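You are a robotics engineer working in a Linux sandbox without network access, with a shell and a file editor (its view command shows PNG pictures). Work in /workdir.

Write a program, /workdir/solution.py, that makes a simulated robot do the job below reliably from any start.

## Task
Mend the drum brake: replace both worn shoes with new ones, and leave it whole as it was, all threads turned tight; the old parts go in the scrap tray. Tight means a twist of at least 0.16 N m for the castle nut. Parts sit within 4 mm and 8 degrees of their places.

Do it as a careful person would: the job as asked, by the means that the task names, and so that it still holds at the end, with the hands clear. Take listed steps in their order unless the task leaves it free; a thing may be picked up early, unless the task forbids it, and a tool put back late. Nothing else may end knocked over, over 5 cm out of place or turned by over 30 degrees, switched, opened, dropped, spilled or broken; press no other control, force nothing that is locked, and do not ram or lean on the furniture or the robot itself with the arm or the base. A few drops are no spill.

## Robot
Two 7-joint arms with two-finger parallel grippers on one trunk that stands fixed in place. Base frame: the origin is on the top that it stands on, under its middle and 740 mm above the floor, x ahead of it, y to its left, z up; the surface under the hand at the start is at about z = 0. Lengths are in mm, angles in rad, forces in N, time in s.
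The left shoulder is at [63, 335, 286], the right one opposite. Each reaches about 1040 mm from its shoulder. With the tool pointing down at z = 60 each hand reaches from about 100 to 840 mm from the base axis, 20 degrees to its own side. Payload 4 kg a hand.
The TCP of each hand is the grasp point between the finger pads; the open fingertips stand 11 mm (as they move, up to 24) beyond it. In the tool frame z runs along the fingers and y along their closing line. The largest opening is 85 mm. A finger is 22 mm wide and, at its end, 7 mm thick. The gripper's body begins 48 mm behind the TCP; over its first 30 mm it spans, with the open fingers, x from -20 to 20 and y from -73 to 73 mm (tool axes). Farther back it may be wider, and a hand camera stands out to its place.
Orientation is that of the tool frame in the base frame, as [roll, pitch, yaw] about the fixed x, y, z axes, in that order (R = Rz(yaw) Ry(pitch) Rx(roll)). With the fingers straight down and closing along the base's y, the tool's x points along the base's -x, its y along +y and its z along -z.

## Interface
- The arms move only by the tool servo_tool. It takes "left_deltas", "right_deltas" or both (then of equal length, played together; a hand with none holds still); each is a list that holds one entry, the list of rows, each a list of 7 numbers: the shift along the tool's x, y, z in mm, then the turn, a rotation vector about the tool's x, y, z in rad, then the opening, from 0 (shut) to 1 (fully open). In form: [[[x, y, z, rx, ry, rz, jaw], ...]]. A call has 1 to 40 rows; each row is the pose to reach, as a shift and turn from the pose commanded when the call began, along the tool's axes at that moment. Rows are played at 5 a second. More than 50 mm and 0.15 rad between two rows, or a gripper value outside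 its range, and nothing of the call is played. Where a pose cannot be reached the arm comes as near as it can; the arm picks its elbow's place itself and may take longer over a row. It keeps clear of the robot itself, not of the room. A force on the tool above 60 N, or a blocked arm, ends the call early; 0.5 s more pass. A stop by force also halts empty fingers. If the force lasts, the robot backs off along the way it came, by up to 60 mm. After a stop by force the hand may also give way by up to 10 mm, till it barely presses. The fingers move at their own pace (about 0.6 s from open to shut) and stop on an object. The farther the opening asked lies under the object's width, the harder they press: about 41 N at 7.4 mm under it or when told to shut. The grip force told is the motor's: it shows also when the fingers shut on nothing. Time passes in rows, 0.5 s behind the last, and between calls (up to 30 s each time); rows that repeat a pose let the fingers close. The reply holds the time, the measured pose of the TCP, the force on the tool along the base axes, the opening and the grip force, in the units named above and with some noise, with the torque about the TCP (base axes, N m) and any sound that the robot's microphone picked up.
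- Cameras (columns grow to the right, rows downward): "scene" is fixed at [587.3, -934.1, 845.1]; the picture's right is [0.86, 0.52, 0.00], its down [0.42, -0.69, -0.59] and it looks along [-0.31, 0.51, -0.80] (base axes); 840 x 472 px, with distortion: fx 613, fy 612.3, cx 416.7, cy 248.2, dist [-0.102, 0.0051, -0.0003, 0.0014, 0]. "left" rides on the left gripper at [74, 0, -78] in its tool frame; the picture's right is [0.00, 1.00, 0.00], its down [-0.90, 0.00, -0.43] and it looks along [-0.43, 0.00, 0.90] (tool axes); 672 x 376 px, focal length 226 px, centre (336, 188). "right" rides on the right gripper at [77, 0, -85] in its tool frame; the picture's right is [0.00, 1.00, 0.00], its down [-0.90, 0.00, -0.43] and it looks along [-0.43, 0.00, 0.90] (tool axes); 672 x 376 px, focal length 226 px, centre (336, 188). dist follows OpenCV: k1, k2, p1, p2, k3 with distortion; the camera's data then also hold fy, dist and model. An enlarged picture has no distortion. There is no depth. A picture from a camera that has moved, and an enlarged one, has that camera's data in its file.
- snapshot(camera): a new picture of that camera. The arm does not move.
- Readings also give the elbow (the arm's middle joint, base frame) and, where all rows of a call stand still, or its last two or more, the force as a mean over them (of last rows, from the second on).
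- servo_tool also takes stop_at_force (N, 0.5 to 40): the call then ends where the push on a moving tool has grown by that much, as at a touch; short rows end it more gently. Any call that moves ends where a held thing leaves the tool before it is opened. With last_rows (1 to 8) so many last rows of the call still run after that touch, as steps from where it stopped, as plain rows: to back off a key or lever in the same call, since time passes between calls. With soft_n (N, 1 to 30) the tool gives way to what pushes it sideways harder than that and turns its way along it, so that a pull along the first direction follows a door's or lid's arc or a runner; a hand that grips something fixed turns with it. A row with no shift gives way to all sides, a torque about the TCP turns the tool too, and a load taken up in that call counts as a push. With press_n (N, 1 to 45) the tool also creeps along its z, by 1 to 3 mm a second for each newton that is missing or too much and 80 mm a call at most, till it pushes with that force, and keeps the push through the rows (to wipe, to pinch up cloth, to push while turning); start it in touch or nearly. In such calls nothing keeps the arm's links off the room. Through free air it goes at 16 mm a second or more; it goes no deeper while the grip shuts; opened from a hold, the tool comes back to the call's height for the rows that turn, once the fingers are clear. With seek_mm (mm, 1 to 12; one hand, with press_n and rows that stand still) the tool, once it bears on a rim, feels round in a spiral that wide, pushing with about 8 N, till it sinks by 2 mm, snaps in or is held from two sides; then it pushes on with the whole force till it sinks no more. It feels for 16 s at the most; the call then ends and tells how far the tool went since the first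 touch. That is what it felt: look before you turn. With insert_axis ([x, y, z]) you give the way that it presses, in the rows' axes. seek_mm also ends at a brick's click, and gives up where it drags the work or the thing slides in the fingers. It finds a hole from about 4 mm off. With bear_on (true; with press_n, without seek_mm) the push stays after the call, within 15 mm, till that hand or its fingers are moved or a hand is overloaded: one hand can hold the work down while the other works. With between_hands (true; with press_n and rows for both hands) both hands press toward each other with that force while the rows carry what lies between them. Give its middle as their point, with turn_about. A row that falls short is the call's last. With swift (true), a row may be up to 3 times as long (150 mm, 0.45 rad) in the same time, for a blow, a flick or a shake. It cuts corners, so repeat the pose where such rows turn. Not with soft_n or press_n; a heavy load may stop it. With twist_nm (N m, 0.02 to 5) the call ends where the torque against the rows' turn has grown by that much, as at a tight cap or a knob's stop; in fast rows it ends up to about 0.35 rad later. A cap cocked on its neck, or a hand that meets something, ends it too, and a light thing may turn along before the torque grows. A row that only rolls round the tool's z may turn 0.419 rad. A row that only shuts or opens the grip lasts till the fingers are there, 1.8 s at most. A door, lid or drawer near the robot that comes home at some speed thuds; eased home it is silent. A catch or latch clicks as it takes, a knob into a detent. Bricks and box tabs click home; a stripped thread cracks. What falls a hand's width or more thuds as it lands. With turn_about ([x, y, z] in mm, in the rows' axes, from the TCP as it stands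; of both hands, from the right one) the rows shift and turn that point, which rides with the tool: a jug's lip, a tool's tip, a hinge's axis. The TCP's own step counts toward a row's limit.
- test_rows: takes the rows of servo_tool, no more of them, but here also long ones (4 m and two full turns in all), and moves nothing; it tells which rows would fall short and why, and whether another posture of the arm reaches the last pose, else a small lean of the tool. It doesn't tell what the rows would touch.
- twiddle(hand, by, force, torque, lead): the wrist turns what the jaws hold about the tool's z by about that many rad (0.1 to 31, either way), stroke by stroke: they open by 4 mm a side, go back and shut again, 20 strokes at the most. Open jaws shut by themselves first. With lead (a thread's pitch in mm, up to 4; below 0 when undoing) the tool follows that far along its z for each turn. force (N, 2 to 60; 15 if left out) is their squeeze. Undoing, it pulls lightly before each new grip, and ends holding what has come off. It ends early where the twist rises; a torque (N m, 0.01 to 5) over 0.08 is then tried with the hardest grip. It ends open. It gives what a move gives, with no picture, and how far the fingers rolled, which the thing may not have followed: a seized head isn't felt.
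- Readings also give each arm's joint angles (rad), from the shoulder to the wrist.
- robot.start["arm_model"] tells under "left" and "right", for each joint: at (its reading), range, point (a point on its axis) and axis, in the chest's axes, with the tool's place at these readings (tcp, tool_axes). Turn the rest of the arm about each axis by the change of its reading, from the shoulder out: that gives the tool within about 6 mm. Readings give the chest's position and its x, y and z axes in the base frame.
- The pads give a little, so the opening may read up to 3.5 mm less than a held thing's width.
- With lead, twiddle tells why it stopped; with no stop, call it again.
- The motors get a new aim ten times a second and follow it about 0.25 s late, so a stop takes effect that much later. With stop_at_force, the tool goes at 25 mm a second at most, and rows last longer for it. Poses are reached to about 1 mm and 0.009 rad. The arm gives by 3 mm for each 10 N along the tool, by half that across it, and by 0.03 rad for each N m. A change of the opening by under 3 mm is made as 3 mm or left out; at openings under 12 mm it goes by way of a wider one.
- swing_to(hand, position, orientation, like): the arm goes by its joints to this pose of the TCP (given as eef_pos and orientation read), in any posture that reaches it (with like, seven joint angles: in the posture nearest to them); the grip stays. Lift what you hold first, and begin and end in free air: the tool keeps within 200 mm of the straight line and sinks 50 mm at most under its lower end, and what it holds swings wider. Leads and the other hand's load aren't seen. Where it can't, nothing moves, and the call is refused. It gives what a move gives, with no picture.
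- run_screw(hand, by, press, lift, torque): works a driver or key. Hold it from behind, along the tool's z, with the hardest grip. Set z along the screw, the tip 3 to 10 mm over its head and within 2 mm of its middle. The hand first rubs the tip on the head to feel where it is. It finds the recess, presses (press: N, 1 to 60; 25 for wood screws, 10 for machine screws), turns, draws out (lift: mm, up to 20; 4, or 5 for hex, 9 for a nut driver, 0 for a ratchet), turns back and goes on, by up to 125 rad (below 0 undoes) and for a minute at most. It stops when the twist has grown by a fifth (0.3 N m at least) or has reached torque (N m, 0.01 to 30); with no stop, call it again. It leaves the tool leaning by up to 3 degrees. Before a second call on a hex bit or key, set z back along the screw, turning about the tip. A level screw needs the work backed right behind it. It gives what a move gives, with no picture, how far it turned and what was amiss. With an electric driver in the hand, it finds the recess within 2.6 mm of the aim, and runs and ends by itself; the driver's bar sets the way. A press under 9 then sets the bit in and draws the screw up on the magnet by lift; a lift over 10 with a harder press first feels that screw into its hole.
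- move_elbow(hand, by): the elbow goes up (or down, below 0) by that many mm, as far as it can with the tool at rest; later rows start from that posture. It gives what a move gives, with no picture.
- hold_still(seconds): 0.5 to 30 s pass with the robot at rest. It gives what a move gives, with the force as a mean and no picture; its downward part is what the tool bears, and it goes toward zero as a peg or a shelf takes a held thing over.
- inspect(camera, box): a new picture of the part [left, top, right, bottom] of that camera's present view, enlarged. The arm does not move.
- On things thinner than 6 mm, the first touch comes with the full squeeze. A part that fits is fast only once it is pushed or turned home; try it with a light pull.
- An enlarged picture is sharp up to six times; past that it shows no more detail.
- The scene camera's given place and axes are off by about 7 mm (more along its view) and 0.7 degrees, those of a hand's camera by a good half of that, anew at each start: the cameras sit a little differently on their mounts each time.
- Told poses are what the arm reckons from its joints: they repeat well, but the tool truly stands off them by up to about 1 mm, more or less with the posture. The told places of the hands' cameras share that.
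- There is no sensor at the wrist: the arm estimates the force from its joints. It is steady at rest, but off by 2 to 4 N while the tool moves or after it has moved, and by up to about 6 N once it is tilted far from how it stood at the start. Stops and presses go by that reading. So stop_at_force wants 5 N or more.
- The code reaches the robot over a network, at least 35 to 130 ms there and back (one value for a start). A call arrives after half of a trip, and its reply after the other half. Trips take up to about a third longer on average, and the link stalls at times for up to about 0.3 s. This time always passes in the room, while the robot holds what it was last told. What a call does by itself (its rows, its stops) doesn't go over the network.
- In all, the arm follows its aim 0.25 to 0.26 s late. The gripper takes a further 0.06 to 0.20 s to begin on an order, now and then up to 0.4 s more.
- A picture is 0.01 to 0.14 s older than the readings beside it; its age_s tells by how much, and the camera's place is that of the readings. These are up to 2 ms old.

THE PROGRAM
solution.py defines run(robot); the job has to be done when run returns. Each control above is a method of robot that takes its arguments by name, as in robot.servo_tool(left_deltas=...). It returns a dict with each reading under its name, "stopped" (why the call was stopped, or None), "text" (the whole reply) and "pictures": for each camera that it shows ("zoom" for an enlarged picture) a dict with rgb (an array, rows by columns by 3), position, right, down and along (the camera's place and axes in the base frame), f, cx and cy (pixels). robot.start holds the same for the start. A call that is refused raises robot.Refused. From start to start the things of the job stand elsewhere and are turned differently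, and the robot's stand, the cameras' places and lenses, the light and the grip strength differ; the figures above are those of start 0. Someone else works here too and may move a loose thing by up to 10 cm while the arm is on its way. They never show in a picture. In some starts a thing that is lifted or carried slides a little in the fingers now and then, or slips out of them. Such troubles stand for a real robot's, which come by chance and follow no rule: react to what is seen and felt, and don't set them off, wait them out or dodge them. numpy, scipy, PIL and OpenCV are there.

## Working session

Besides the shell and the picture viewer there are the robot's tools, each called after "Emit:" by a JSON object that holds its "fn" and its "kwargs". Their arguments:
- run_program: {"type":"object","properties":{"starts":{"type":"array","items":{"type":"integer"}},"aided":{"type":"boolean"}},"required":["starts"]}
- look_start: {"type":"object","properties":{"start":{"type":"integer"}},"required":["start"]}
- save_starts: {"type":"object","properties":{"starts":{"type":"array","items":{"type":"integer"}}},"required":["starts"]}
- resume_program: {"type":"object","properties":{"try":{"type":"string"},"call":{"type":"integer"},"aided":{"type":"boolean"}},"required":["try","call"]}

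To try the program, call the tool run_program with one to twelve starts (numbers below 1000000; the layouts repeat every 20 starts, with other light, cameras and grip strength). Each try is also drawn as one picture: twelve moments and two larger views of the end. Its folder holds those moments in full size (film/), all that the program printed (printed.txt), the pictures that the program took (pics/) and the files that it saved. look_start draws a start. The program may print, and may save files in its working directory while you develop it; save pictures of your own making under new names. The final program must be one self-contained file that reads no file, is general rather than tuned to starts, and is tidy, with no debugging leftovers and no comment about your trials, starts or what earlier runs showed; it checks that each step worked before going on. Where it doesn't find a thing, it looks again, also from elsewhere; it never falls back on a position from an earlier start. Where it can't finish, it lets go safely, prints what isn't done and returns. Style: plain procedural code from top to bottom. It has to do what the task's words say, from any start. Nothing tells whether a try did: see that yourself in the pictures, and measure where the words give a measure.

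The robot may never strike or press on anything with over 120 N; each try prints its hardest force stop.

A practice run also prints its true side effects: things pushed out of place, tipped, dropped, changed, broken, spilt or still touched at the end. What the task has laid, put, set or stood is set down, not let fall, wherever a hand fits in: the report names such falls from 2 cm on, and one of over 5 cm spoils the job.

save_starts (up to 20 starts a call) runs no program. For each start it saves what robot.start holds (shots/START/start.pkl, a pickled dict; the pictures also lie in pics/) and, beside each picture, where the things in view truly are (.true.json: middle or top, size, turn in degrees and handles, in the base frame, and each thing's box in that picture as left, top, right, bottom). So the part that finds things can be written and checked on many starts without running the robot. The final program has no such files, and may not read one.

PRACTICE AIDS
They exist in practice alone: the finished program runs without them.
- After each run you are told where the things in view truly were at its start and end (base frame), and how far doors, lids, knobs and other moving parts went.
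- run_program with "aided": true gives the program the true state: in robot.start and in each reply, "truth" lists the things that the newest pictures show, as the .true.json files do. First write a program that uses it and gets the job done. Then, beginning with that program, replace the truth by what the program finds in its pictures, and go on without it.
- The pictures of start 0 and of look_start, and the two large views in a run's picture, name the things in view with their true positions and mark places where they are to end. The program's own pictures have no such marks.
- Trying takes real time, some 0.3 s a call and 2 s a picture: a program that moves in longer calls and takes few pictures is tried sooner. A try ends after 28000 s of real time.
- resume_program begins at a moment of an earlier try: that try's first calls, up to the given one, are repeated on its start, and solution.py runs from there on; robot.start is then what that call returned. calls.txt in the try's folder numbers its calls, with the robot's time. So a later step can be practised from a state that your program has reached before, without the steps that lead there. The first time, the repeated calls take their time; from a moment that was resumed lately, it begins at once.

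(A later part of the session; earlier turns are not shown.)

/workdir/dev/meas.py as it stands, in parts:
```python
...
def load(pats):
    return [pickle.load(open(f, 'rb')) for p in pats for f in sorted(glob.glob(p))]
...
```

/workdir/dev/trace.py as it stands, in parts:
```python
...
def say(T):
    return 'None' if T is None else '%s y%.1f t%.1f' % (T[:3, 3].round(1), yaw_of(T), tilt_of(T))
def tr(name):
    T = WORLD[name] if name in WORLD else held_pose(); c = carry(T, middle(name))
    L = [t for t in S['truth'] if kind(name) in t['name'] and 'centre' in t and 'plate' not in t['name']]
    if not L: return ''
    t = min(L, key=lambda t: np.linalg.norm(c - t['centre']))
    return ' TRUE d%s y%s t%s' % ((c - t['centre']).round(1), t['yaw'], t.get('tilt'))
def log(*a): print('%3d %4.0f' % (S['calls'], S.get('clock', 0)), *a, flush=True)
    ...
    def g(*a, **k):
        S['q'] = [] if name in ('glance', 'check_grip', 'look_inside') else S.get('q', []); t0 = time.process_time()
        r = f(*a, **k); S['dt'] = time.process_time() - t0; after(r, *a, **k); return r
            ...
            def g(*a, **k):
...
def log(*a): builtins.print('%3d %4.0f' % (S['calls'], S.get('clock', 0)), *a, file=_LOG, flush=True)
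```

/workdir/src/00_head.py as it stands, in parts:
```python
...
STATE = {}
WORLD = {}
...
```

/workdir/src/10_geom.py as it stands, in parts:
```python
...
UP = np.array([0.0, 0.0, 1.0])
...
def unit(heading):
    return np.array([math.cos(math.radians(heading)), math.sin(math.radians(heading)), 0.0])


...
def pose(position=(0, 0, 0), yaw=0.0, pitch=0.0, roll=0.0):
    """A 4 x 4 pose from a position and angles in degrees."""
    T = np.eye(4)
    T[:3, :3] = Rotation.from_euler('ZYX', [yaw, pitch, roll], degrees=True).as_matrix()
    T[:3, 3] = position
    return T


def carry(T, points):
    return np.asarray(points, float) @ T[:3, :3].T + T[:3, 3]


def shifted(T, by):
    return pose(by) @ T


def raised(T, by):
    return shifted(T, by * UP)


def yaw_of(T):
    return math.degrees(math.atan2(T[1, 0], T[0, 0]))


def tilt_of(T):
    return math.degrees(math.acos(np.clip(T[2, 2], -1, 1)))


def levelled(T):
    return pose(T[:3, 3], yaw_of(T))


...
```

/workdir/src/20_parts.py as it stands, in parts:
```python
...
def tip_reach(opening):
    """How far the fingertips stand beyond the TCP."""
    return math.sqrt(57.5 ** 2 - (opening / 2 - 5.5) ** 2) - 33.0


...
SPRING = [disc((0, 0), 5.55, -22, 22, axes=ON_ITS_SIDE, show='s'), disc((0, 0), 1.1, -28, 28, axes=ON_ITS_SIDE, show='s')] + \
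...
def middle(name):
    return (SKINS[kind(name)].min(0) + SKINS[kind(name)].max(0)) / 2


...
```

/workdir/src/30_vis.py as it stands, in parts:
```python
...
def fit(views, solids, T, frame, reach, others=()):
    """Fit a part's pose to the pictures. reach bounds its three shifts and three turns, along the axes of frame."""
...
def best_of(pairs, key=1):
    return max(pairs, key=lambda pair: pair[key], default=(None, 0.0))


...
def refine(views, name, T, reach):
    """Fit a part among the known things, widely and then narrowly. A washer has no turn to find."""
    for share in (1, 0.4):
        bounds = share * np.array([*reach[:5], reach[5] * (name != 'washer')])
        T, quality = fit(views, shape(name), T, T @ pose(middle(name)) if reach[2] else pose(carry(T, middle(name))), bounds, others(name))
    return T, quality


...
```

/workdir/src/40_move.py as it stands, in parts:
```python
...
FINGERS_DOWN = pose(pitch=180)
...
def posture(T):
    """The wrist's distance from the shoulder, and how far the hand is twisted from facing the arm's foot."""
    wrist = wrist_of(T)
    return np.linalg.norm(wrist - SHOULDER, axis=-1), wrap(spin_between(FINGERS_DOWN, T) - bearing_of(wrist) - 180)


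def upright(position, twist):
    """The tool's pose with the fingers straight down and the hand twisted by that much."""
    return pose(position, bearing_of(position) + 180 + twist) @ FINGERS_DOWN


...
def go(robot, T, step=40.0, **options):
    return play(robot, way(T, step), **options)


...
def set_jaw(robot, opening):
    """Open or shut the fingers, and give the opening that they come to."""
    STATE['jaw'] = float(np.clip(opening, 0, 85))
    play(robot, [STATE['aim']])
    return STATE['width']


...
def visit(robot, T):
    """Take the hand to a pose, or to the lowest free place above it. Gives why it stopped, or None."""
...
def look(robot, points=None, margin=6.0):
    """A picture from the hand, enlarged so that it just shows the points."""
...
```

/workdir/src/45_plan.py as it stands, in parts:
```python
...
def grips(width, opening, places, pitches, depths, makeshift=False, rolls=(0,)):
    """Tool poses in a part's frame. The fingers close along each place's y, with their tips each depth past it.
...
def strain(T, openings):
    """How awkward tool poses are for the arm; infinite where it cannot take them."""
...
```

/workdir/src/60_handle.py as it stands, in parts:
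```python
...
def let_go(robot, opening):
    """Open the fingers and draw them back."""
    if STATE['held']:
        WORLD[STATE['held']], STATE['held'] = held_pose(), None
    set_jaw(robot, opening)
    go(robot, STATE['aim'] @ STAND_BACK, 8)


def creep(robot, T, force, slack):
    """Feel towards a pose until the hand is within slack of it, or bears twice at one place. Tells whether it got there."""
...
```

```bash
cd /workdir; cat src/60_handle.py src/70_job.py; cat dev/trace.py dev/drop.py
```

```text
# ---------------------------------------------------------------- taking and putting

STAND_BACK = pose((0, 0, -60))
VIEWPOINT = pose((-30, 0, -75))
THREAD = 11.0


def holding():
    """Whether the part is still between the fingers. One that has left them is thought to lie under the hand."""
    if STATE['held'] and STATE['width'] < 5:
        WORLD[STATE['held']], STATE['held'], STATE['slipped'] = held_pose(), None, True
    return STATE['held'] is not None


def let_go(robot, opening):
    """Open the fingers and draw them back."""
    if STATE['held']:
        WORLD[STATE['held']], STATE['held'] = held_pose(), None
    set_jaw(robot, opening)
    go(robot, STATE['aim'] @ STAND_BACK, 8)


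def creep(robot, T, force, slack):
    """Feel towards a pose until the hand is within slack of it, or bears twice at one place. Tells whether it got there."""
    for _ in range(4):
        before = STATE['tool'][:3, 3]
        stopped = go(robot, T, 3, stop_at_force=force)
        left = np.linalg.norm(STATE['tool'][:3, 3] - T[:3, 3])
        if not stopped or left < slack or np.linalg.norm(STATE['tool'][:3, 3] - before) < 2:
            break
    return left < slack + 1


def on_spindle(T):
    return np.linalg.norm(carry(np.linalg.inv(WORLD['brake']), T[:3, 3])[:2]) < 3 and tilt_of(T) < 8


def turn_nut(robot, by, torque):
    """Turn the nut with the wrist until the robot tells why it stopped."""
    for _ in range(5):
        reply = note(robot.twiddle(hand='right', by=by, force=25, lead=math.copysign(1.5, by), torque=torque))
        STATE['aim'] = STATE['tool']
        if 'off its thread' in reply['text'] or 'twist' in (reply['stopped'] or ''):
            break
    return reply['stopped'] or ''


def take(robot, name, grip):
    """Grip a part and lift it clear; the nut is unscrewed first. Tells whether it is in the hand."""
    at = WORLD[name] @ grip['pose']
    if not go(robot, at @ STAND_BACK, 8, stop_at_force=15) and creep(robot, at, 7, 1.5):
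        if name == 'nut' and on_spindle(WORLD[name]):
            STATE['tight'] = False
            turn_nut(robot, -31, 1.0)
        if abs(set_jaw(robot, 0) - grip['width']) < 4:
            STATE['held'], STATE['grip'] = name, grip['held']
            del WORLD[name]
            if creep(robot, raised(STATE['aim'], headroom(STATE['aim'])), 15, 5) or not holding():
                return holding()
            creep(robot, at, 7, 1.5)
    let_go(robot, grip['opening'])
    return False


def check_grip(robot):
    """Look how the part sits between the fingers, where it may have slid or swung."""
    name, T = STATE['held'], held_pose()
    view = look(robot, carry(T, SKINS[kind(name)]), 8)
    pads, spin, roll = STATE['tool'] @ pose((0, 0, 20)), name != 'washer', 0.0
    if kind(name) == 'spring':
        roll = best_of((roll, fit([view], SPRING, T @ pose(roll=roll), T, (3, 1, 0, 0, 0, 0))[1]) for roll in range(-48, 49, 6))[0]
    flat, flat_quality = fit([view], shape(name), T @ pose(roll=roll), pose(pads[:3, 3]), (2.5, 2.5, 0, 0, 0, 3 * spin))
    swung, _ = fit([view], shape(name), flat, pads, (6, 0, 6, 0, 10, 0))
    free, quality = fit([view], shape(name), swung, pads, (1.5, 1.5, 1.5, 2, 2, 2 * spin))
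    T, quality = best_of([(flat, flat_quality), (free, quality - 0.06)])
    if quality > 0.4:
        STATE['grip'] = np.linalg.inv(T @ pose(roll=-roll)) @ STATE['tool']


def bring(robot, goal, force):
    """Carry the held part over a pose and lower it until it bears. Gives how far above the pose that is."""
    stopped = visit(robot, goal @ STATE['grip'])
    if not holding() or stopped:
        return np.inf
    check_grip(robot)
    go(robot, raised(goal, held_pose()[2, 3] - goal[2, 3]) @ STATE['grip'], 10)
    creep(robot, raised(goal, -3) @ STATE['grip'], force, 4.5)
    return held_pose()[2, 3] - goal[2, 3] if holding() else np.inf


def seat(robot, grip, goal):
    """Feel the held part into its seat and leave it there; the nut is turned tight."""
    name = STATE['held']
    for side in (0, 0, 1, 2, 3, 4):
        if holding() and bring(robot, shifted(goal, unit(90 * side) * (side > 0)), 10) < 4:
            if name == 'nut':
                STATE['tight'] = 'twist' in turn_nut(robot, 31, 0.3)
                goal = held_pose()
            let_go(robot, grip['opening'])
            WORLD[name] = levelled(goal)


def set_down(robot, grip, goal, goals):
    """Set the held part down on the goal, or on another if there is none or something is in the way."""
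    name = STATE['held']
    for _ in range(3):
        goal = (plan(name, goals, [dict(grip, held=STATE['grip'])]) or goals[0])[1] if goal is None else goal
        height = bring(robot, goal, 6)
        farther = [(cost, T) for cost, T in goals if np.linalg.norm(carry(T, middle(name)) - carry(goal, middle(name))) > 35]
        if not holding() or height < 8 or not farther:
            break
        goal, goals = None, farther
    if holding():
        if height >= 8:
            creep(robot, raised(STATE['aim'], -carry(held_pose(), SKINS[kind(name)])[:, 2].min()), 6, 1.5)
        let_go(robot, grip['opening'])
        if height < 8:
            WORLD[name] = goal


def roll_flat(robot, name):
    """Roll a spring along the bench under the shut fingertips until its eyes lie flat."""
    T, STATE['jaw'] = WORLD[name], 0.0
    drag = round(math.atan2(T[2, 1], T[2, 2]) / (math.pi / 4)) * 10 * unit(yaw_of(T) + 90)
    touch = T[:3, 3] * [1, 1, 0] - drag / 4 + (10.5 + tip_reach(0)) * UP
    at = min((pose(touch, yaw_of(T) + turn) @ FINGERS_DOWN for turn in (90, -90)), key=lambda U: abs(posture(U)[1]))
    if not visit(robot, at) and not go(robot, at, 3, stop_at_force=25):
        go(robot, shifted(at, drag), 1.5, stop_at_force=25)
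        WORLD[name] = levelled(shifted(T, drag / 2))
    let_go(robot, 0)


def choose(name, goals, fitted):
    """A grip, a pose to take the part to, and whether that is one of the goals or only on the way to a better grip."""
    usual = [grip for grip in GRIPS[kind(name)] if not grip['makeshift']]
    direct = plan(name, goals, usual) or (None if fitted else plan(name, goals, GRIPS[kind(name)]))
    choice = direct or regrip_plan(name, goals)
    return choice and (*choice, bool(direct))


def transfer(robot, name, goals, fitted, sure):
    """One try at taking a part to a goal. Unless sure, it must be seen first. Tells whether there was a grip to try."""
    choice = choose(name, goals(), fitted)
    if not choice:
        return False
    grip, goal, direct = choice
    STATE['jaw'] = grip['opening']
    stopped = visit(robot, WORLD[name] @ grip['pose'] @ VIEWPOINT)
    if not glance(robot, name) and not sure:
        return True
    if stopped or not take(robot, name, grip):
        grip['cost'] += 2
    elif direct and fitted:
        seat(robot, grip, goal)
        goal = direct = None
    elif 'worn' in name and in_tray(goal) and not visit(robot, goal @ STATE['grip']) and not glance(robot, 'tray'):
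        search(robot, 'tray')
        goal = None
    if holding():
        set_down(robot, grip, goal, goals() if direct else bench_goals(name))
    return True


def make_way(robot, name):
    """Move aside a spring, or else a shoe, that keeps the hand from a part."""
    here = carry(WORLD[name], middle(name))
    near = sorted((kind(other) != 'spring', np.linalg.norm(carry(T, middle(other)) - here), other)
                  for other, T in WORLD.items() if other != name and kind(other) in ('spring', 'shoe'))
    for _, far, other in near:
        if far < 100 and transfer(robot, other, lambda: bench_goals(other), False, False):
            return find(robot, other)
    raise Stuck(f'there is no way to grip the {name}')


def move(robot, name, goals, arrived, fitted=False):
    """Bring a part to one of the poses that goals() gives, until a look shows that it has arrived."""
    searched, tries = False, 0
    while not arrived(WORLD[name]):
        if tries == 14:
            raise Stuck(f'the {name} could not be brought to its place')
        if kind(name) == 'spring' and tilt_of(WORLD[name]) > 20 and lies_free(name, WORLD[name]):
            roll_flat(robot, name)
        elif not transfer(robot, name, goals, fitted, searched):
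            make_way(robot, name)
        searched, tries = find(robot, name), tries + 1


# ---------------------------------------------------------------- the job

WORN_SHOES = ('first worn shoe', 'second worn shoe')
NEW_SHOES = ('first new shoe', 'second new shoe')
SPRINGS = ('first spring', 'second spring')
STEPS = ('take off the nut, the washer and the drum', 'unhook the springs', 'lay the worn shoes in the scrap tray',
         'fit the new shoes, the springs and the drum', 'put back the washer', 'turn the nut tight')


def park(robot, name):
    """Lay a part on free bench."""
    move(robot, name, lambda: bench_goals(name), lambda T: tilt_of(T) < 6 and lies_free(name, T))


def scrap(robot, name):
    """Lay a worn shoe in the scrap tray."""
    move(robot, name, lambda: tray_goals(name), in_tray)


def seats(name):
    """The poses in which a part sits in the brake. A spring has them only while both new shoes sit."""
    if name not in SPRINGS:
        return [STATE['homes'][name]]
    if not all(map(sits, NEW_SHOES)):
        return []
    side = 1 if name == SPRINGS[0] else -1
    a, b = (carry(WORLD[shoe], (33.2, 30.2 * side * k, 21)) for shoe, k in zip(NEW_SHOES, (1, -1)))
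    yaw = math.degrees(math.atan2(*(side * (a - b))[1::-1]))
    return [pose((a + b) / 2, yaw + turn, 0, roll) for roll in (0, -9, 9, -12, 12, -15, 15) for turn in (0, 180)]


def sits(name):
    return any(apart(name, WORLD[name], T) < (2 if kind(name) == 'shoe' else 3) for T in seats(name))


def refit(robot, name, give_up=lambda: False):
    """Put a part on its seat."""
    move(robot, name, lambda: [(tilt_of(T) / 5, T) for T in seats(name)],
         lambda _: sits(name) or not seats(name) or give_up(), True)


def rebuild(robot):
    """Fit the new shoes and the springs, and when a last look shows all four in their places, the drum.

    A drum that slips may knock them off, so they are then looked at again.
    """
    for _ in range(6):
        park(robot, 'drum')
        for name in NEW_SHOES:
            if not sits(name):
                for spring in SPRINGS:
                    park(robot, spring)
                refit(robot, name)
        find(robot, NEW_SHOES[0])
        for name in SPRINGS:
            refit(robot, name)
        for name in SPRINGS + NEW_SHOES:
            find(robot, name)
        if all(map(sits, NEW_SHOES + SPRINGS)):
            STATE['slipped'] = False
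            refit(robot, 'drum', lambda: STATE['slipped'])
            if sits('drum'):
                return
    raise Stuck('the new shoes, the springs and the drum do not stay in their places')


def mend(robot):
    """Do the steps in their order, and count each when a look has shown it done."""
    survey(robot)
    homes = STATE['homes'] = {name: WORLD[name] for name in STACK}
    WORLD.update(inner_parts(WORLD['brake']))
    STATE['kept for the drum'] = [place for _, place in free_places('drum', 1)]
    for name in ('nut', 'washer', 'drum'):
        park(robot, name)
    STATE['kept for the drum'] = []
    STATE['steps done'] += 1

    look_inside(robot)
    homes.update({new: WORLD[worn] for new, worn in zip(NEW_SHOES, WORN_SHOES)})
    for name in SPRINGS:
        park(robot, name)
    STATE['steps done'] += 1

    for name in WORN_SHOES:
        scrap(robot, name)
    STATE['steps done'] += 1

    rebuild(robot)
    STATE['steps done'] += 1

    refit(robot, 'washer')
    STATE['steps done'] += 1

    move(robot, 'nut', lambda: [(0, raised(homes['nut'], THREAD))],
         lambda T: STATE['tight'] and np.linalg.norm(T[:3, 3] - homes['nut'][:3, 3]) < 3, True)
    for name in WORN_SHOES:
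        scrap(robot, name)
    STATE['steps done'] += 1


def withdraw(robot):
    """Set down whatever the hand holds, and lift it clear."""
    if holding():
        width = round(STATE['width'])
        grip = dict(pose=STATE['grip'], held=STATE['grip'], width=width, opening=width + 8, cost=0)
        set_down(robot, grip, None, bench_goals(STATE['held']))
    rise_to(robot, 250)


def run(robot):
    WORLD.clear()
    STATE.update({'hand mount': np.eye(4), 'held': None, 'jaw': 85.0, 'tight': False, 'kept for the drum': [], 'steps done': 0})
    note(robot.start)
    STATE['aim'] = STATE['tool']
    try:
        mend(robot)
        print('The brake is mended.')
    except (Stuck, robot.Refused) as trouble:
        print(f'Stopped: {trouble}. Not done: {"; ".join(STEPS[STATE["steps done"]:])}.')
    withdraw(robot)




# ---- debugging wrappers (development only)
import pickle, time, copy
np.set_printoptions(suppress=True, linewidth=220)
S = {'n': 0, 'calls': 0, 'truth': []}
def say(T):
    return 'None' if T is None else '%s y%.1f t%.1f' % (T[:3, 3].round(1), yaw_of(T), tilt_of(T))
def tr(name):
    T = WORLD[name] if name in WORLD else held_pose(); c = carry(T, middle(name))
    L = [t for t in S['truth'] if kind(name) in t['name'] and 'centre' in t and 'plate' not in t['name']]
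    if not L: return ''
    t = min(L, key=lambda t: np.linalg.norm(c - t['centre']))
    return ' TRUE d%s y%s t%s' % ((c - t['centre']).round(1), t['yaw'], t.get('tilt'))
def log(*a): print('%3d %4.0f' % (S['calls'], S.get('clock', 0)), *a, flush=True)
def wrapfn(name, after):
    f = globals()[name]
    def g(*a, **k):
        S['q'] = [] if name in ('glance', 'check_grip', 'look_inside') else S.get('q', []); t0 = time.process_time()
        r = f(*a, **k); S['dt'] = time.process_time() - t0; after(r, *a, **k); return r
    globals()[name] = g
def qs(): return 'q ' + ' '.join('%.2f' % q for q in S['q'][-4:]) + ' v%d' % S['n']
wrapfn('fit', lambda r, *a, **k: S['q'].append(r[1]))
def _look(v, *a, **k):
    S['n'] += 1
    pickle.dump(dict(v, world=dict(WORLD), mount=STATE['hand mount'], held=STATE.get('held'), grip=STATE.get('grip'), truth=S['truth']), open('v%03d.pkl' % S['n'], 'wb'))
wrapfn('look', _look)
wrapfn('glance', lambda r, robot, name: log('  glance', name, bool(r), say(WORLD[name]), qs(), tr(name)))
def _cg(r, robot):
    D = np.linalg.inv(S['G0'] @ pose((0, 0, 20))) @ STATE['grip'] @ pose((0, 0, 20))
    log('  grip', D[:3, 3].round(1), Rotation.from_matrix(D[:3, :3]).as_rotvec(degrees=True).round(1), qs(), 'w', STATE['width'], tr(STATE['held']))
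wrapfn('check_grip', _cg)
def _take(r, robot, name, grip): S['G0'] = STATE.get('grip'); log('  take', name, r, 'w', STATE['width'], 'z %.0f' % STATE['tool'][2, 3])
wrapfn('take', _take)
wrapfn('bring', lambda r, *a: log('  bring %.1f' % r, 'F', STATE['force']))
def _plan(r, name, goals, choice):
    if name not in WORLD: return log('replan', r and say(r[1]))
    if r is None: return log('plan', name, 'NONE', len(goals), '%.0fs' % S['dt'])
    g, goal = r; A, B = WORLD[name] @ g['pose'], goal @ g['held']
    log('plan', name, 'to', say(goal), 'G', g['pose'][:3, 3].round(0), g['pose'][:3, 2].round(2), 'mk' * g['makeshift'], 'post', np.round(posture(A)), np.round(posture(B)), 'tight %.1f %.1f' % (tightness(A, g, (name, None)), tightness(B, g, (name, name))), '%.0fs' % S['dt'])
wrapfn('plan', _plan)
wrapfn('calibrate', lambda r, *a: log('calibrate %.2f' % r, say(WORLD['brake']), STATE['hand mount'][:3, 3].round(1)))
wrapfn('survey', lambda r, *a: log('survey', *[n + ' ' + say(WORLD[n]) for n in WORLD if 'new' in n or n == 'tray']))
wrapfn('look_inside', lambda r, *a: log('inside', qs(), *[(np.linalg.inv(T) @ WORLD[n])[:2, 3].round(1).tolist() + [round(yaw_of(np.linalg.inv(T) @ WORLD[n]), 1)] for n, T in inner_parts(WORLD['brake']).items()]))
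wrapfn('fit_matches', lambda r, views, name, *a: log('    fits', *['%s %.2f |' % (say(T), q) for T, q in r[:3]]) if 'map' in STATE else None)
wrapfn('hunt', lambda r, robot, name, c: log('  HUNT', name, c.round(0), r, say(WORLD[name]), qs()[-22:], '%.0fs' % S['dt'], tr(name)))
wrapfn('changed_places', lambda r, *a: log('  changed', np.round(r)[:, :2].tolist()))
_move = move
def move(robot, name, *a, **k):
    pickle.dump((dict(WORLD), {k: v.astype(np.float32) if k in ('inland', 'heights') else v for k, v in STATE.items() if k not in ('map', 'first views')}), open('s%03d.pkl' % S['calls'], 'wb'))
    return _move(robot, name, *a, **k)
def hook(robot):
    for name in ('servo_tool', 'twiddle', 'inspect', 'snapshot', 'hold_still', 'move_elbow', 'swing_to', 'test_rows'):
        def wrapcall(f, name):
            def g(*a, **k):
                r = f(*a, **k); S['calls'] += 1; S['clock'] = r.get('clock', S.get('clock', 0))
                if r.get('pictures'): S['truth'] = r.get('truth', [])
                extra = [l for l in r['text'].split('\n') if not l.startswith(('left_', 'right_', 'clock', 'chest', 'right joints', 'left joints', 'stopped', 'truth', 'stops so far'))] if not r.get('pictures') else []
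                if name == 'twiddle': log('    twiddle', k['by'], r['right_eef_pos'], 'w', r['right_width'], 'M', r['right_moment'], r['stopped'], extra)
                elif extra or (r['stopped'] and 'force on the tool changed' not in r['stopped']): log('    !', (r['stopped'] or '')[:90], str(extra)[:200], r.get('right_eef_pos'))
                if 'right_elbow' in r and (r['right_elbow'][2] < 520 or abs(wrap(STATE['wrist roll'] - posture(STATE['tool'])[1])) > 80) and S['calls'] > S.get('warned', 0) + 8:
                    S['warned'] = S['calls']; log('    elbow', r['right_elbow'], np.degrees(r['right_joint angles']).round(0))
                return r
            return g
        setattr(robot, name, wrapcall(getattr(robot, name), name))
_run = run
def run(robot):
    hook(robot); _run(robot)
import builtins
_LOG = open('log.txt', 'w')
def log(*a): builtins.print('%3d %4.0f' % (S['calls'], S.get('clock', 0)), *a, file=_LOG, flush=True)


# ---- drop harness (development only): opens the jaws in mid-carry, and repairs wrong hunts from the truth
import random
D = {'p': 0.55, 'done': set(), 'plan': None, 'path': 0.0, 'for': None}
_play = play
def play(robot, path, **options):
    name = STATE['held']
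    if not name or STATE['jaw'] > 0:
        D['for'] = None
        return _play(robot, path, **options)
    if 'rng' not in D: D['rng'] = random.Random(int(abs(WORLD['brake'][0, 3]) * 1e4) + D.get('seed', 0))
    rng, centre = D['rng'], WORLD['brake'][:3, 3]
    if D['for'] != name:
        inside = np.linalg.norm((carry(held_pose(), middle(name)) - centre)[:2]) < 70 and held_pose()[2, 3] > 40
        key = (name, STATE['steps done'] >= 3)
        D.update({'for': name, 'path': 0.0, 'plan': None})
        if key not in D['done'] and inside != key[1]:
            D['done'].add(key)
            if rng.random() < D['p']: D['plan'] = ('after', rng.uniform(30, 170)) if inside else ('within', rng.uniform(10, 170))
    if D['plan']:
        last = STATE['aim']
        for k, T in enumerate(path):
            D['path'] += np.linalg.norm(T[:3, 3] - last[:3, 3]); last = T
            if D['path'] > D['plan'][1] if D['plan'][0] == 'after' else np.linalg.norm((T[:3, 3] - centre)[:2]) < D['plan'][1] and D['path'] > 50:
                first = max(0, k - 8)
                if first and (stopped := _play(robot, path[:first], **options)): return stopped
                rows, width = [], STATE['width']
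                for j, U in enumerate(path[first:k + 3] + [path[:k + 3][-1]] * 2):
                    step = np.linalg.inv(STATE['aim']) @ U
                    rows.append([*step[:3, 3].tolist(), *Rotation.from_matrix(step[:3, :3]).as_rotvec().tolist(), (width + 9) / 85 if first + j >= k else 0.0])
                note(robot.servo_tool(right_deltas=[rows])); STATE['aim'] = STATE['tool']
                log('  DROP', name, D['plan'], say(held_pose()), 'rel', (carry(held_pose(), middle(name)) - centre).round(0)); D['plan'] = None
                _play(robot, [STATE['aim']])
                return 'the held thing left the tool'
    return _play(robot, path, **options)

def true_thing(robot, name):
    key = {'shoe': 'worn' if 'worn' in name else 'new'}.get(kind(name), kind(name))
    L = [t for t in S['truth'] + robot.snapshot(camera='scene').get('truth', []) if key in t['name'] and kind(name) in t['name'] and 'centre' in t and 'plate' not in t['name']]
    twins = [carry(T, middle(o)) for o, T in WORLD.items() if o != name and o.split()[1:] == name.split()[1:] and kind(o) == kind(name)]
    return max(L, key=lambda t: min([np.linalg.norm(c - t['centre']) for c in twins] + [99]), default=None)

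_hunt, _look_from = hunt, look_from
def look_from(*a):
    v = _look_from(*a); D['views'].append(v); D['truths'] += S['truth']; return v
def hunt(robot, name, centre):
    D['views'], D['truths'] = [], []; first = S['n'] + 1; world = dict(WORLD)
    r = _hunt(robot, name, centre); S['truth'] = D['truths']; t = true_thing(robot, name)
    pickle.dump(dict(name=name, centre=centre, first=first, last=S['n'], truth=t, world=world, result=r and WORLD[name]), open('h%03d.pkl' % first, 'wb'))
    if not t:
        log('  ** no truth for', name); return r
    tilt = tilt_of(WORLD[name]); off = np.linalg.norm(carry(WORLD[name], middle(name)) - t['centre'])
    inside = np.abs((t['centre'] - centre)[:2]).max() < 105
    good = r and off < 5 and (kind(name) == 'spring' or min(abs(tilt - t['tilt']), abs(180 - tilt - t['tilt']) if name == 'washer' else 99) < 12)
    log('  ** hunt', name, 'v%d' % first, 'OK' if good else 'WRONG' if r else 'MISSED' if inside else 'outside', t['centre'], t['yaw'], t['tilt'])
    if good or (not r and not inside): return r
    c, size = np.array(t['centre']), girth(name); WORLD[name] = world[name]
    views = [_look_from(robot, c + (70 + size) * UP, tw, 40, c, size + 15) for tw in (-135, -45, 45, 135)]
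    tilts = range(0, 91, 15) if kind(name) == 'spring' else [min(t['tilt'], 180 - t['tilt']) if name == 'washer' else t['tilt']]
    poses = [pose(c, yaw, tl) @ pose(yaw=spin) @ pose(-middle(name)) for tl in tilts for yaw in (range(0, 360, 12) if 3 < tl < 177 else [0]) for spin in range(0, PERIOD[kind(name)], 12)]
    poses = [shifted(T, -c * [1, 1, 0]) for T in poses]
    WORLD[name] = grounded(name, best_of(refine(views, name, T, (3, 3, 3, 9, 9, 9)) for _, T in spot(views, shape(name), poses, c, 3, 1.8, 0, name)[:8])[0])
    log('  ** repaired', say(WORLD[name]), tr(name))
    return True
```

```bash
cd /workdir; cat dev/mkexp.py; head -3 runs/026_start117/calls.txt; sed -n 140,150p runs/026_start117/calls.txt | cut -c1-150; ls runs/025_start117/s*.pkl; tail -c 600 solution.py | cut -c1-300; cat dev/h1.py dev/lib.py dev/sv.py
```

```text
# python3 dev/mkexp.py RUN CALL exp.py [more.py]: solution.py that loads the state saved at CALL and calls experiment(robot)
import sys, glob, pickle, base64, zlib, numpy as np
run, call = sys.argv[1], int(sys.argv[2])
files=sorted(glob.glob('/workdir/runs/%s*/s[0-9]*.pkl'%run), key=lambda f:int(f.split('/')[-1][1:-4]))
f=[f for f in files if int(f.split('/')[-1][1:-4])<=call][-1]; print(f)
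W,St=pickle.load(open(f,'rb'))
for k in ('inland','heights'): St[k]=St[k].astype(np.float16)
blob=base64.b85encode(zlib.compress(pickle.dumps((W,St)),9)).decode()
src=''.join(open(f).read() for f in sorted(glob.glob('/workdir/src/*.py')))+open('/workdir/dev/trace.py').read()
for extra in sys.argv[3:]: src+='\n'+open(extra).read()
src+='''
import base64, zlib
W0, SAVED = pickle.loads(zlib.decompress(base64.b85decode(%r)))
S['calls'] = %d
def mend(robot):
    STATE.update({k: v.astype(float) if k in ('inland', 'heights') else v for k, v in SAVED.items()}); WORLD.update(W0)
    note(robot.start); STATE['aim'] = STATE['tool']
    STATE['map'] = ground_grid(STATE['first world']['brake'][:3, 3], 480, MAP_GRID); STATE['first views'] = []
    experiment(robot)
''' % (blob, call)
open('/workdir/solution.py','w').write(src); print(len(src))
1 3.8 s servo_tool
2 5.3 s servo_tool
3 7.7 s servo_tool
140 566.5 s inspect
141 568.2 s servo_tool
142 572.0 s servo_tool
143 573.2 s servo_tool
144 575.6 s servo_tool
145 578.4 s servo_tool
146 578.4 s inspect
147 580.6 s servo_tool
148 580.7 s inspect
149 583.5 s servo_tool
150 586.9 s servo_tool
runs/025_start117/s023.pkl
runs/025_start117/s092.pkl
runs/025_start117/s108.pkl
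runs/025_start117/s129.pkl
runs/025_start117/s146.pkl
g9YkOP14z;7?QlVT}}GAM@%shE7EPun<59Q0J4&dIGfhxOY-7oSe%;>;OqZb)1>|ItO6%QHh0Iq|hbBXMWql*D%uhb7*V7@jz8$(l~HA5VHLGqF?R&nEdio0-@pBh#K4I>~oZr%9dCGZO=TGcNU(cT=|Jb~{&4^U!VYocMau_kX!>)x*2C^<IDbA8PLZSaqGd&;3if_~(E6|7(6<*uD<k284}_y7X6EdSBJY_}QX)Nsm4D=p&h{mZWFi@&93~FL3')))
S['calls'] = 146
def mend(robot):
    STATE.update({k: v.astype(float) if k in ('inland', 'heights') else v for k, v in SAVED.items()}); WORLD.update(W0)
    note(robot.start); STATE['aim'] = STATE['tool']
    STATE['map'] = ground_grid(STATE['first world']['brake'][:3, 3], 480, MAP_GRID); STATE['first views'] = []
    experiment(robot)
# offline replay of a hunt: python3 dev/h1.py RUN name firstview
from sv import *
def say(T): return '%s y%.0f t%.0f' % (T[:3, 3].round(1), yaw_of(T), tilt_of(T))
def replay(run,name,k,centre=None,show=True):
    V=[load(run,k+i) for i in range(4)]; STATE['wrist roll']=0; it=iter(V)
    if centre is None: centre=np.mean([(v['tool']@pose((30,-70,0)))[:3,3] for v in V],0)
    out={}
    def fake(*a):
        v=next(it,None)
        if v is None: raise StopIteration
        return v
    g=hunt.__globals__; g['look_from']=fake; fm=g['fit_matches']
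    def spy(views,name,matches,*a):
        out['m']=matches; out['t1']=time.time(); out['f']=fm(views,name,matches,*a); return out['f']
    g['fit_matches']=spy; t0=time.time()
    try: hunt(None,name,centre)
    except (StopIteration,RuntimeError): pass
    g['fit_matches']=fm
    tr=[t for v in V[::-1] for t in v['truth'] if kind(name) in t['name'] and 'centre' in t and 'plate' not in t['name']]
    T=out['f'][0][0]; t=min(tr,key=lambda t:np.linalg.norm(carry(T,middle(name))-t['centre'])) if tr else None
    print(run,k,name,'%.0f+%.0fs'%(out['t1']-t0,time.time()-out['t1']),'spot %.2f'%out['m'][0][0],*['| %s %.2f'%(say(T),q) for T,q in out['f'][:3]],'TRUE',t and ((carry(T,middle(name))-t['centre']).round(1),t['yaw'],t['tilt']),flush=True)
    if show: mont([draw(v,[(shape(name),T)]) for v in V],'tmp/a.png',2)
    return out
if __name__=='__main__': replay(sys.argv[1],sys.argv[2],int(sys.argv[3]))
# loads the source pieces for offline work
import math, functools, glob, pickle, sys, time, numpy as np, cv2
from scipy.spatial.transform import Rotation
from scipy.ndimage import maximum_filter1d
np.set_printoptions(suppress=True, linewidth=220)
for _f in sorted(glob.glob('/workdir/src/*.py')):
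    exec(compile(open(_f).read(), _f, 'exec'))
STATE['hand mount'] = np.eye(4); STATE['held'] = None
from pk import mont
def oldview(f):
    p = pickle.load(open(f, 'rb')); T = np.eye(4); T[:3, :3] = p['R']; T[:3, 3] = p['p']
    return make_view(p, T, p['w'])
def draw(view, items, k=1, fingers=False):
    im = cv2.resize(view['rgb'][..., ::-1], None, fx=k, fy=k, interpolation=cv2.INTER_CUBIC).copy()
    for n, (solids, T) in enumerate(items):
        l = trace(view, solids, T, [it for m, it in enumerate(items) if m != n], gap=max(0.4, 5 * pixel_size(view, T[:3, 3]) / k))
        for u in project(view, carry(T, l['points'])):
            cv2.circle(im, tuple(((u + 0.5) * k * 16 - 8).astype(int)), 12, (255, 0, 255), -1, cv2.LINE_AA, 4)
    if fingers:
        cs, _ = cv2.findContours(cv2.resize(finger_mask(view), None, fx=k, fy=k), cv2.RETR_LIST, cv2.CHAIN_APPROX_NONE); cv2.drawContours(im, cs, -1, (0, 255, 255), 1)
    return im
def newview(f):
    return pickle.load(open(f, 'rb'))
def views(run):
    return {int(f.split('/')[-1][1:3]): newview(f) for f in sorted(glob.glob(f'/workdir/runs/{run}*/v*.pkl'))}
import json
def truth(n):
    T = {}
    for c in ('scene', 'right', 'left'):
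        for t in json.load(open(f'/workdir/shots/{n}/pics/000_{c}.true.json'))['things']:
            T[(t['name'], str(t.get('centre', t.get('top'))))] = t
    return list(T.values())
def true_of(n, name):
    return [t for t in truth(n) if name in t['name']]
SET = [0, 2, 4, 5, 6, 7, 11, 14, 16, 17, 18, 19]
from lib import *
def load(run, k):
    v=pickle.load(open(glob.glob('/workdir/runs/%s*/v%03d.pkl'%(run,k))[0],'rb')); WORLD.clear(); WORLD.update(v['world']); STATE['hand mount']=v['mount']; return v
if __name__=='__main__':
    ims=[]
    for k in map(int,sys.argv[3:]):
        v=load(sys.argv[1],k)
        items=[(shape(v['held']),v['tool']@np.linalg.inv(v['grip']))] if v['held'] else []
        im=draw(v,items); cv2.putText(im,'v%d'%k,(4,16),0,0.6,(0,255,255),2); ims.append(im)
    mont(ims,'tmp/a.png',int(sys.argv[2]))
```

```bash
cd /workdir
cat > dev/e10.py <<'EOF'
HOME = np.array([345.0, -212.0, 0.0])
def quick(robot, name):
    point = carry(WORLD[name], middle(name)); before = WORLD[name]
    visit(robot, upright(point * [1, 1, 0] + 100 * UP, 0) @ pose((-30, 0, 0)))
    v = look(robot, point, 65); L = levelled(before); L[2, 3] = 5.9
    WORLD[name], q = best_of(fit([v], SPRING, L @ pose(roll=r), L, (15, 28, 0, 0, 0, 25)) for r in (0, 45, -45, 90))
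    WORLD[name], q = refine([v], name, WORLD[name], (3, 3, 0, 0, 0, 4))
    log('  seen', say(WORLD[name]), 'roll %.0f' % math.degrees(math.atan2(WORLD[name][2, 1], WORLD[name][2, 2])), 'q %.2f' % q, tr(name), 'moved %.1f' % np.linalg.norm((WORLD[name][:2, 3] - before[:2, 3])))
def tip(robot, name, angle, depth, extra):
    L = levelled(WORLD[name]); G = min(grips(12, 15.5, [pose((0, 0, 0))], [0], [depth]), key=lambda g: abs(posture(L @ g['pose'])[1]))
    at = L @ G['pose']; STATE['jaw'] = 15.5
    visit(robot, at); creep(robot, at, 7, 1)
    w = set_jaw(robot, 0); s = go(robot, raised(at, 30), 6)
    r0 = math.degrees(math.atan2(WORLD[name][2, 1], WORLD[name][2, 2]))
    z = 15.05 * math.sin(math.radians(abs(angle))) + depth * math.cos(math.radians(angle)) + extra
    goal = min((pose(HOME + z * UP, yaw, 0, angle) for yaw in range(0, 360, 30)), key=lambda T: strain(raised(T, 3) @ G['pose'], 15.5))
    go(robot, raised(goal, 30) @ G['pose'], 20); go(robot, raised(goal, 6) @ G['pose'], 8); s = go(robot, goal @ G['pose'], 3, stop_at_force=6)
    log('TIP from %.0f by %d' % (r0, angle), 'w', w, 'z %.1f' % (STATE['tool'] @ np.linalg.inv(G['pose']))[2, 3], 'want %.1f' % z, s and s[:60], np.round(posture(STATE['tool'])))
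    WORLD[name] = goal; let_go(robot, 15.5)
def press_flat(robot, name, low):
    T, STATE['jaw'] = WORLD[name], 0.0
    side = np.sign((T[:3, 2] @ unit(yaw_of(T) + 90)) * -T[2, 2] + 1e-9) * unit(yaw_of(T) + 90)
    touch = carry(T, (37, 0, 0)) * [1, 1, 0] + (13.5 + tip_reach(0)) * UP
    at = min((pose(touch, yaw_of(T) + turn) @ FINGERS_DOWN for turn in (90, -90)), key=lambda U: abs(posture(U)[1]))
    visit(robot, at); go(robot, at, 3, stop_at_force=15)
    s = go(robot, shifted(at, 12 * side + (low - 13.5) * UP), 1.5, stop_at_force=15)
    log('PRESS', s and s[:60], 'tip z %.1f' % (STATE['tool'][2, 3] - tip_reach(0)), STATE['force'])
    WORLD[name] = levelled(shifted(T, 5 * side)); let_go(robot, 0)
def experiment(robot):
    name = 'first spring'; quick(robot, name)
    for angle, depth, extra in ((30, 2, 0.5), (30, 2, 0.5), (-30, 2, 0.5), (-30, 2, 0.5), (35, 2, 0.5), (-35, 2, 0.5), (27, 2, 0), (-27, 2, 0), (40, 2, 0), (-40, 2, 0), (30, 3, 0), (-30, 3, 0)):
        tip(robot, name, angle, depth, extra); quick(robot, name)
    for k in range(5):
        for _ in range(3):
            if abs(tilt_of(WORLD[name]) - (45, 90)[k % 2]) > 20:
                tip(robot, name, 30, 2, 0.5); quick(robot, name)
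        press_flat(robot, name, 4.5); quick(robot, name)
EOF
python3 dev/mkexp.py 025_start117 146 dev/e10.py; python3 - <<'EOF'
import pickle, numpy as np
W,St=pickle.load(open('/workdir/runs/025_start117/s146.pkl','rb'))
for k,T in W.items(): print(k, T[:3,3].round(0))
EOF
```

```text
/workdir/runs/025_start117/s146.pkl
232936
arm [  60. -330.    0.]
brake [ 297. -396.    0.]
leaflet [446. -50.   0.]
tray [ 160. -138.    0.]
first new shoe [ 470. -412.    0.]
second new shoe [ 386. -569.   -0.]
first worn shoe [ 297. -396.   45.]
second worn shoe [ 297. -396.   45.]
second spring [ 318. -374.   66.]
nut [ 381. -288.    0.]
washer [ 442. -348.    0.]
drum [ 490. -587.   -0.]
first spring [ 334. -206.    6.]
```

```bash
cd /workdir; sed -i "s/key=lambda T: strain(raised(T, 3) @ G\['pose'\], 15.5))/key=lambda T: strain(raised(T, 3) @ G['pose'], 15.5) + tightness(raised(T, 8) @ G['pose'], G, (name, name)))/; s/345.0, -212.0/350.0, -205.0/" dev/e10.py; grep -n "tightness" dev/e10.py | cut -c1-250; python3 dev/mkexp.py 025_start117 146 dev/e10.py
```

```text
16:    goal = min((pose(HOME + z * UP, yaw, 0, angle) for yaw in range(0, 360, 30)), key=lambda T: strain(raised(T, 3) @ G['pose'], 15.5) + tightness(raised(T, 8) @ G['pose'], G, (name, name)))
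/workdir/runs/025_start117/s146.pkl
232991
```

Emit:
{"fn": "resume_program", "kwargs": {"try": "025_start117", "call": 146, "aided": true}}

```text
start 117: the program ran to its end; ended at 1243 s after 331 calls; force stops 0; side effects: none; picture: runs/027_start117/film.png
truly, at the start (base frame, mm): new brake shoe middle [353.0, -561.0, 14.0], turned 165.0 degrees; new brake shoe middle [492.0, -437.0, 14.0], turned -46.0 degrees; brake drum middle [297.0, -396.0, 74.0], turned -45.0 degrees; thick brass washer middle [297.0, -396.0, 104.0], turned -45.0 degrees; castle nut middle [297.0, -396.0, 114.0], turned -45.0 degrees; scrap tray top [159.0, -138.0, 4.0], turned -45.0 degrees; leaflet middle [443.0, -52.0, 133.0], turned -53.0 degrees; cork friction disc middle [658.0, -665.0, 28.0], turned -22.0 degrees; cork friction disc middle [552.0, -771.0, 28.0], turned -36.0 degrees
truly, at the end (base frame, mm): new brake shoe middle [353.0, -561.0, 14.0], turned 165.0 degrees; green return spring middle [351.0, -208.0, 6.0], turned 31.0 degrees; new brake shoe middle [492.0, -437.0, 14.0], turned -46.0 degrees; green return spring middle [318.0, -375.0, 66.0], turned -45.0 degrees; brake drum middle [489.0, -587.0, 27.0], turned -53.0 degrees; thick brass washer middle [442.0, -348.0, 3.0], turned -32.0 degrees; castle nut middle [381.0, -288.0, 8.0], turned -30.0 degrees; worn shoe middle [321.0, -419.0, 59.0], turned -45.0 degrees; worn shoe middle [273.0, -373.0, 59.0], turned 135.0 degrees; scrap tray top [159.0, -138.0, 4.0], turned -45.0 degrees; leaflet middle [443.0, -52.0, 133.0], turned -53.0 degrees; scrap tray middle [159.0, -138.0, 18.0], turned -45.0 degrees
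The brake is mended.
```

```bash
cd /workdir; cut -c1-200 runs/027_start117/log.txt
```

```text
148  581   seen [ 334.2 -205.3    5.9] y-148.4 t0.0 roll 0 q 0.93  TRUE d[ 0.2 -0.3 -0.1] y31.0 t0 moved 0.3
155  595 TIP from 0 by 30 w 11.7 z 9.7 want 9.8 None [340. -22.]
159  602   seen [ 351.3 -207.6    5.9] y-150.0 t0.0 roll 0 q 0.91  TRUE d[ 0.3  0.4 -0.1] y30.0 t0 moved 2.9
166  617 TIP from 0 by 30 w 11.7 z 9.9 want 9.8 None [338. -22.]
170  623   seen [ 351.4 -207.4    5.9] y-149.6 t0.0 roll 0 q 0.93  TRUE d[ 0.4 -0.4 -0.1] y30.0 t0 moved 2.7
177  638 TIP from 0 by -30 w 11.7 z 9.4 want 9.8 None [292.   8.]
181  645   seen [ 350.  -203.3    5.9] y179.9 t0.0 roll 0 q 0.92  TRUE d[ 0.  -0.3 -0.1] y0.0 t0 moved 1.7
188  659 TIP from 0 by -30 w 11.7 z 9.7 want 9.8 None [294.   8.]
192  666   seen [ 350.4 -202.4    5.9] y-179.8 t0.0 roll 0 q 0.93  TRUE d[ 0.4 -0.4 -0.1] y0.0 t0 moved 2.7
199  681 TIP from 0 by 35 w 11.7 z 11.1 want 10.8 None [350. -26.]
203  688   seen [ 353.7 -210.8    5.9] y-149.9 t45.0 roll -45 q 0.92  TRUE d[-0.3  0.2 -0.1] y30.0 t45 moved 6.9
210  702 TIP from -45 by -35 w 11.7 z 11.4 want 10.8 None [297.  13.]
213  708     !  ['right hand out of reach, approached as far as the arm can: row 1'] [350.1, -252.5, 78.2]
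215  711   seen [ 350.  -197.6    5.9] y-179.7 t0.0 roll 0 q 0.93  TRUE d[-0.   0.4 -0.1] y0.0 t0 moved 7.4
222  727 TIP from 0 by 27 w 11.7 z 8.8 want 8.6 None [334. -20.]
226  733   seen [ 351.3 -206.6    5.9] y-149.7 t0.0 roll 0 q 0.89  TRUE d[ 0.3  0.4 -0.1] y30.0 t0 moved 2.1
233  748 TIP from 0 by -27 w 11.7 z 8.0 want 8.6 None [290.   5.]
237  755   seen [ 349.4 -202.6    5.9] y-179.7 t0.0 roll 0 q 0.93  TRUE d[-0.6  0.4 -0.1] y0.0 t0 moved 2.4
244  769 TIP from 0 by 40 w 11.7 z 10.9 want 11.2 None [360. -29.]
247  775     !  ['right hand out of reach, approached as far as the arm can: row 1'] [323.5, -159.2, 74.6]
249  778   seen [ 354.3 -211.5    5.9] y-149.5 t45.0 roll -45 q 0.92  TRUE d[ 0.3 -0.5 -0.1] y30.0 t45 moved 7.8
256  793     elbow [288.3, -600.0, 515.0] [-49.  58. -45. 133.  -6.  12.  23.]
256  793 TIP from -45 by -40 w 11.7 z 11.4 want 11.2 None [305.  17.]
259  800     !  ['right hand out of reach, approached as far as the arm can: row 1'] [349.8, -258.1, 74.4]
261  803   seen [ 350.3 -197.6    5.9] y-179.6 t0.0 roll 0 q 0.93  TRUE d[ 0.3  0.4 -0.1] y0.0 t0 moved 7.4
268  818 TIP from 0 by 30 w 11.7 z 10.3 want 10.1 None [339. -23.]
272  824   seen [ 351.  -207.8    5.9] y-150.0 t0.0 roll 0 q 0.91  TRUE d[-0.   0.2 -0.1] y30.0 t0 moved 3.0
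279  839 TIP from 0 by -30 w 11.7 z 9.9 want 10.1 None [292.   8.]
283  846   seen [ 350.1 -201.7    5.9] y-179.9 t0.0 roll 0 q 0.93  TRUE d[ 0.1  0.3 -0.1] y0.0 t0 moved 3.3
290  860 TIP from 0 by 30 w 11.7 z 9.7 want 9.8 None [339. -23.]
294  867   seen [ 351.5 -206.9    5.9] y-149.9 t0.0 roll 0 q 0.93  TRUE d[ 0.5  0.1 -0.1] y30.0 t0 moved 2.4
301  882 TIP from 0 by 30 w 11.7 z 9.3 want 9.8 None [340. -22.]
305  888   seen [ 353.2 -212.5    5.9] y-149.5 t45.0 roll -45 q 0.92  TRUE d[ 0.2 -0.5 -0.1] y30.0 t45 moved 8.1
308  898 PRESS None tip z 4.8 [ 1.  -0.1  1.1]
312  906   seen [ 353.5 -206.4    5.9] y-149.8 t0.0 roll 0 q 0.89  TRUE d[ 0.5  0.6 -0.1] y30.0 t0 moved 3.4
319  920 TIP from 0 by 30 w 11.7 z 10.4 want 9.8 None [340. -22.]
322  926     !  ['right hand out of reach, approached as far as the arm can: row 1'] [329.1, -169.4, 81.0]
324  929   seen [ 351.  -207.2    5.9] y-149.9 t0.0 roll 0 q 0.93  TRUE d[-0.  -0.2 -0.1] y30.0 t0 moved 2.4
331  944 TIP from 0 by 30 w 11.7 z 9.3 want 9.8 None [339. -22.]
335  950   seen [ 351.6 -207.3    5.9] y-149.4 t0.0 roll 0 q 0.91  TRUE d[-0.4 -0.3 -0.1] y31.0 t0 moved 2.8
342  965 TIP from 0 by 30 w 11.7 z 9.8 want 9.8 None [340. -22.]
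346  971   seen [ 351.3 -207.1    5.9] y-149.9 t0.0 roll 0 q 0.93  TRUE d[ 0.3 -0.1 -0.1] y30.0 t0 moved 2.5
349  982 PRESS None tip z 4.4 [-1.2  0.7 -0.6]
353  989   seen [ 351.2 -206.5    5.9] y-149.0 t0.0 roll 0 q 0.90  TRUE d[ 0.2  0.5 -0.1] y31.0 t0 moved 5.6
360 1004 TIP from 0 by 30 w 11.7 z 10.1 want 9.8 None [338. -23.]
363 1009     !  ['right hand out of reach, approached as far as the arm can: row 1'] [329.1, -169.5, 81.5]
365 1012   seen [ 351.9 -207.     5.9] y-150.0 t0.0 roll 0 q 0.91  TRUE d[-0.1 -0.  -0.1] y30.0 t0 moved 2.8
372 1027 TIP from 0 by 30 w 11.7 z 9.8 want 9.8 None [340. -22.]
376 1034   seen [ 350.8 -206.7    5.9] y-150.1 t0.0 roll 0 q 0.93  TRUE d[-0.2  0.3 -0.1] y30.0 t0 moved 1.9
383 1048 TIP from 0 by 30 w 11.7 z 9.8 want 9.8 None [340. -22.]
387 1055   seen [ 351.5 -208.1    5.9] y-150.1 t0.0 roll 0 q 0.93  TRUE d[ 0.5 -0.1 -0.1] y30.0 t0 moved 3.4
390 1065 PRESS None tip z 4.5 [-0.6  1.3 -0.2]
394 1073   seen [ 351.5 -207.8    5.9] y-149.2 t0.0 roll 0 q 0.92  TRUE d[-0.5  0.2 -0.1] y31.0 t0 moved 5.3
401 1087 TIP from 0 by 30 w 11.7 z 9.6 want 9.8 None [339. -22.]
404 1093     !  ['right hand out of reach, approached as far as the arm can: row 1'] [329.4, -169.0, 81.4]
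406 1096   seen [ 351.7 -205.5    5.9] y-150.1 t0.0 roll 0 q 0.90  TRUE d[-0.3  0.5 -0.1] y30.0 t0 moved 1.8
413 1111 TIP from 0 by 30 w 11.7 z 10.2 want 9.8 None [340. -22.]
417 1117   seen [ 351.2 -206.9    5.9] y-149.5 t0.0 roll 0 q 0.91  TRUE d[ 0.2  0.1 -0.1] y30.0 t0 moved 2.2
424 1132 TIP from 0 by 30 w 11.7 z 9.7 want 9.8 None [339. -22.]
428 1138   seen [ 351.1 -207.5    5.9] y-150.3 t0.0 roll 0 q 0.91  TRUE d[ 0.1 -0.5 -0.1] y30.0 t0 moved 2.8
431 1148 PRESS None tip z 4.7 [-1.5 -0.3  0.2]
435 1156   seen [ 351.6 -207.5    5.9] y-149.8 t0.0 roll 0 q 0.89  TRUE d[ 0.6 -0.5 -0.1] y30.0 t0 moved 4.8
442 1171 TIP from 0 by 30 w 11.7 z 9.5 want 9.8 None [338. -22.]
445 1176     !  ['right hand out of reach, approached as far as the arm can: row 1'] [329.6, -169.1, 81.3]
447 1179   seen [ 351.9 -207.2    5.9] y-149.9 t0.0 roll 0 q 0.93  TRUE d[-0.1 -0.2 -0.1] y30.0 t0 moved 2.9
454 1194 TIP from 0 by 30 w 11.7 z 10.2 want 9.8 None [340. -22.]
458 1200   seen [ 351.5 -207.2    5.9] y-149.8 t0.0 roll 0 q 0.90  TRUE d[ 0.5 -0.2 -0.1] y30.0 t0 moved 2.6
465 1215 TIP from 0 by 30 w 11.7 z 9.6 want 9.8 None [339. -22.]
469 1222   seen [ 351.4 -208.2    5.9] y-150.6 t0.0 roll 0 q 0.93  TRUE d[ 0.4 -0.2 -0.1] y29.0 t0 moved 3.5
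472 1232 PRESS None tip z 4.9 [-0.1  1.9 -1.9]
476 1239   seen [ 351.5 -207.8    5.9] y-148.8 t0.0 roll 0 q 0.92  TRUE d[ 0.5  0.2 -0.1] y31.0 t0 moved 5.3
```

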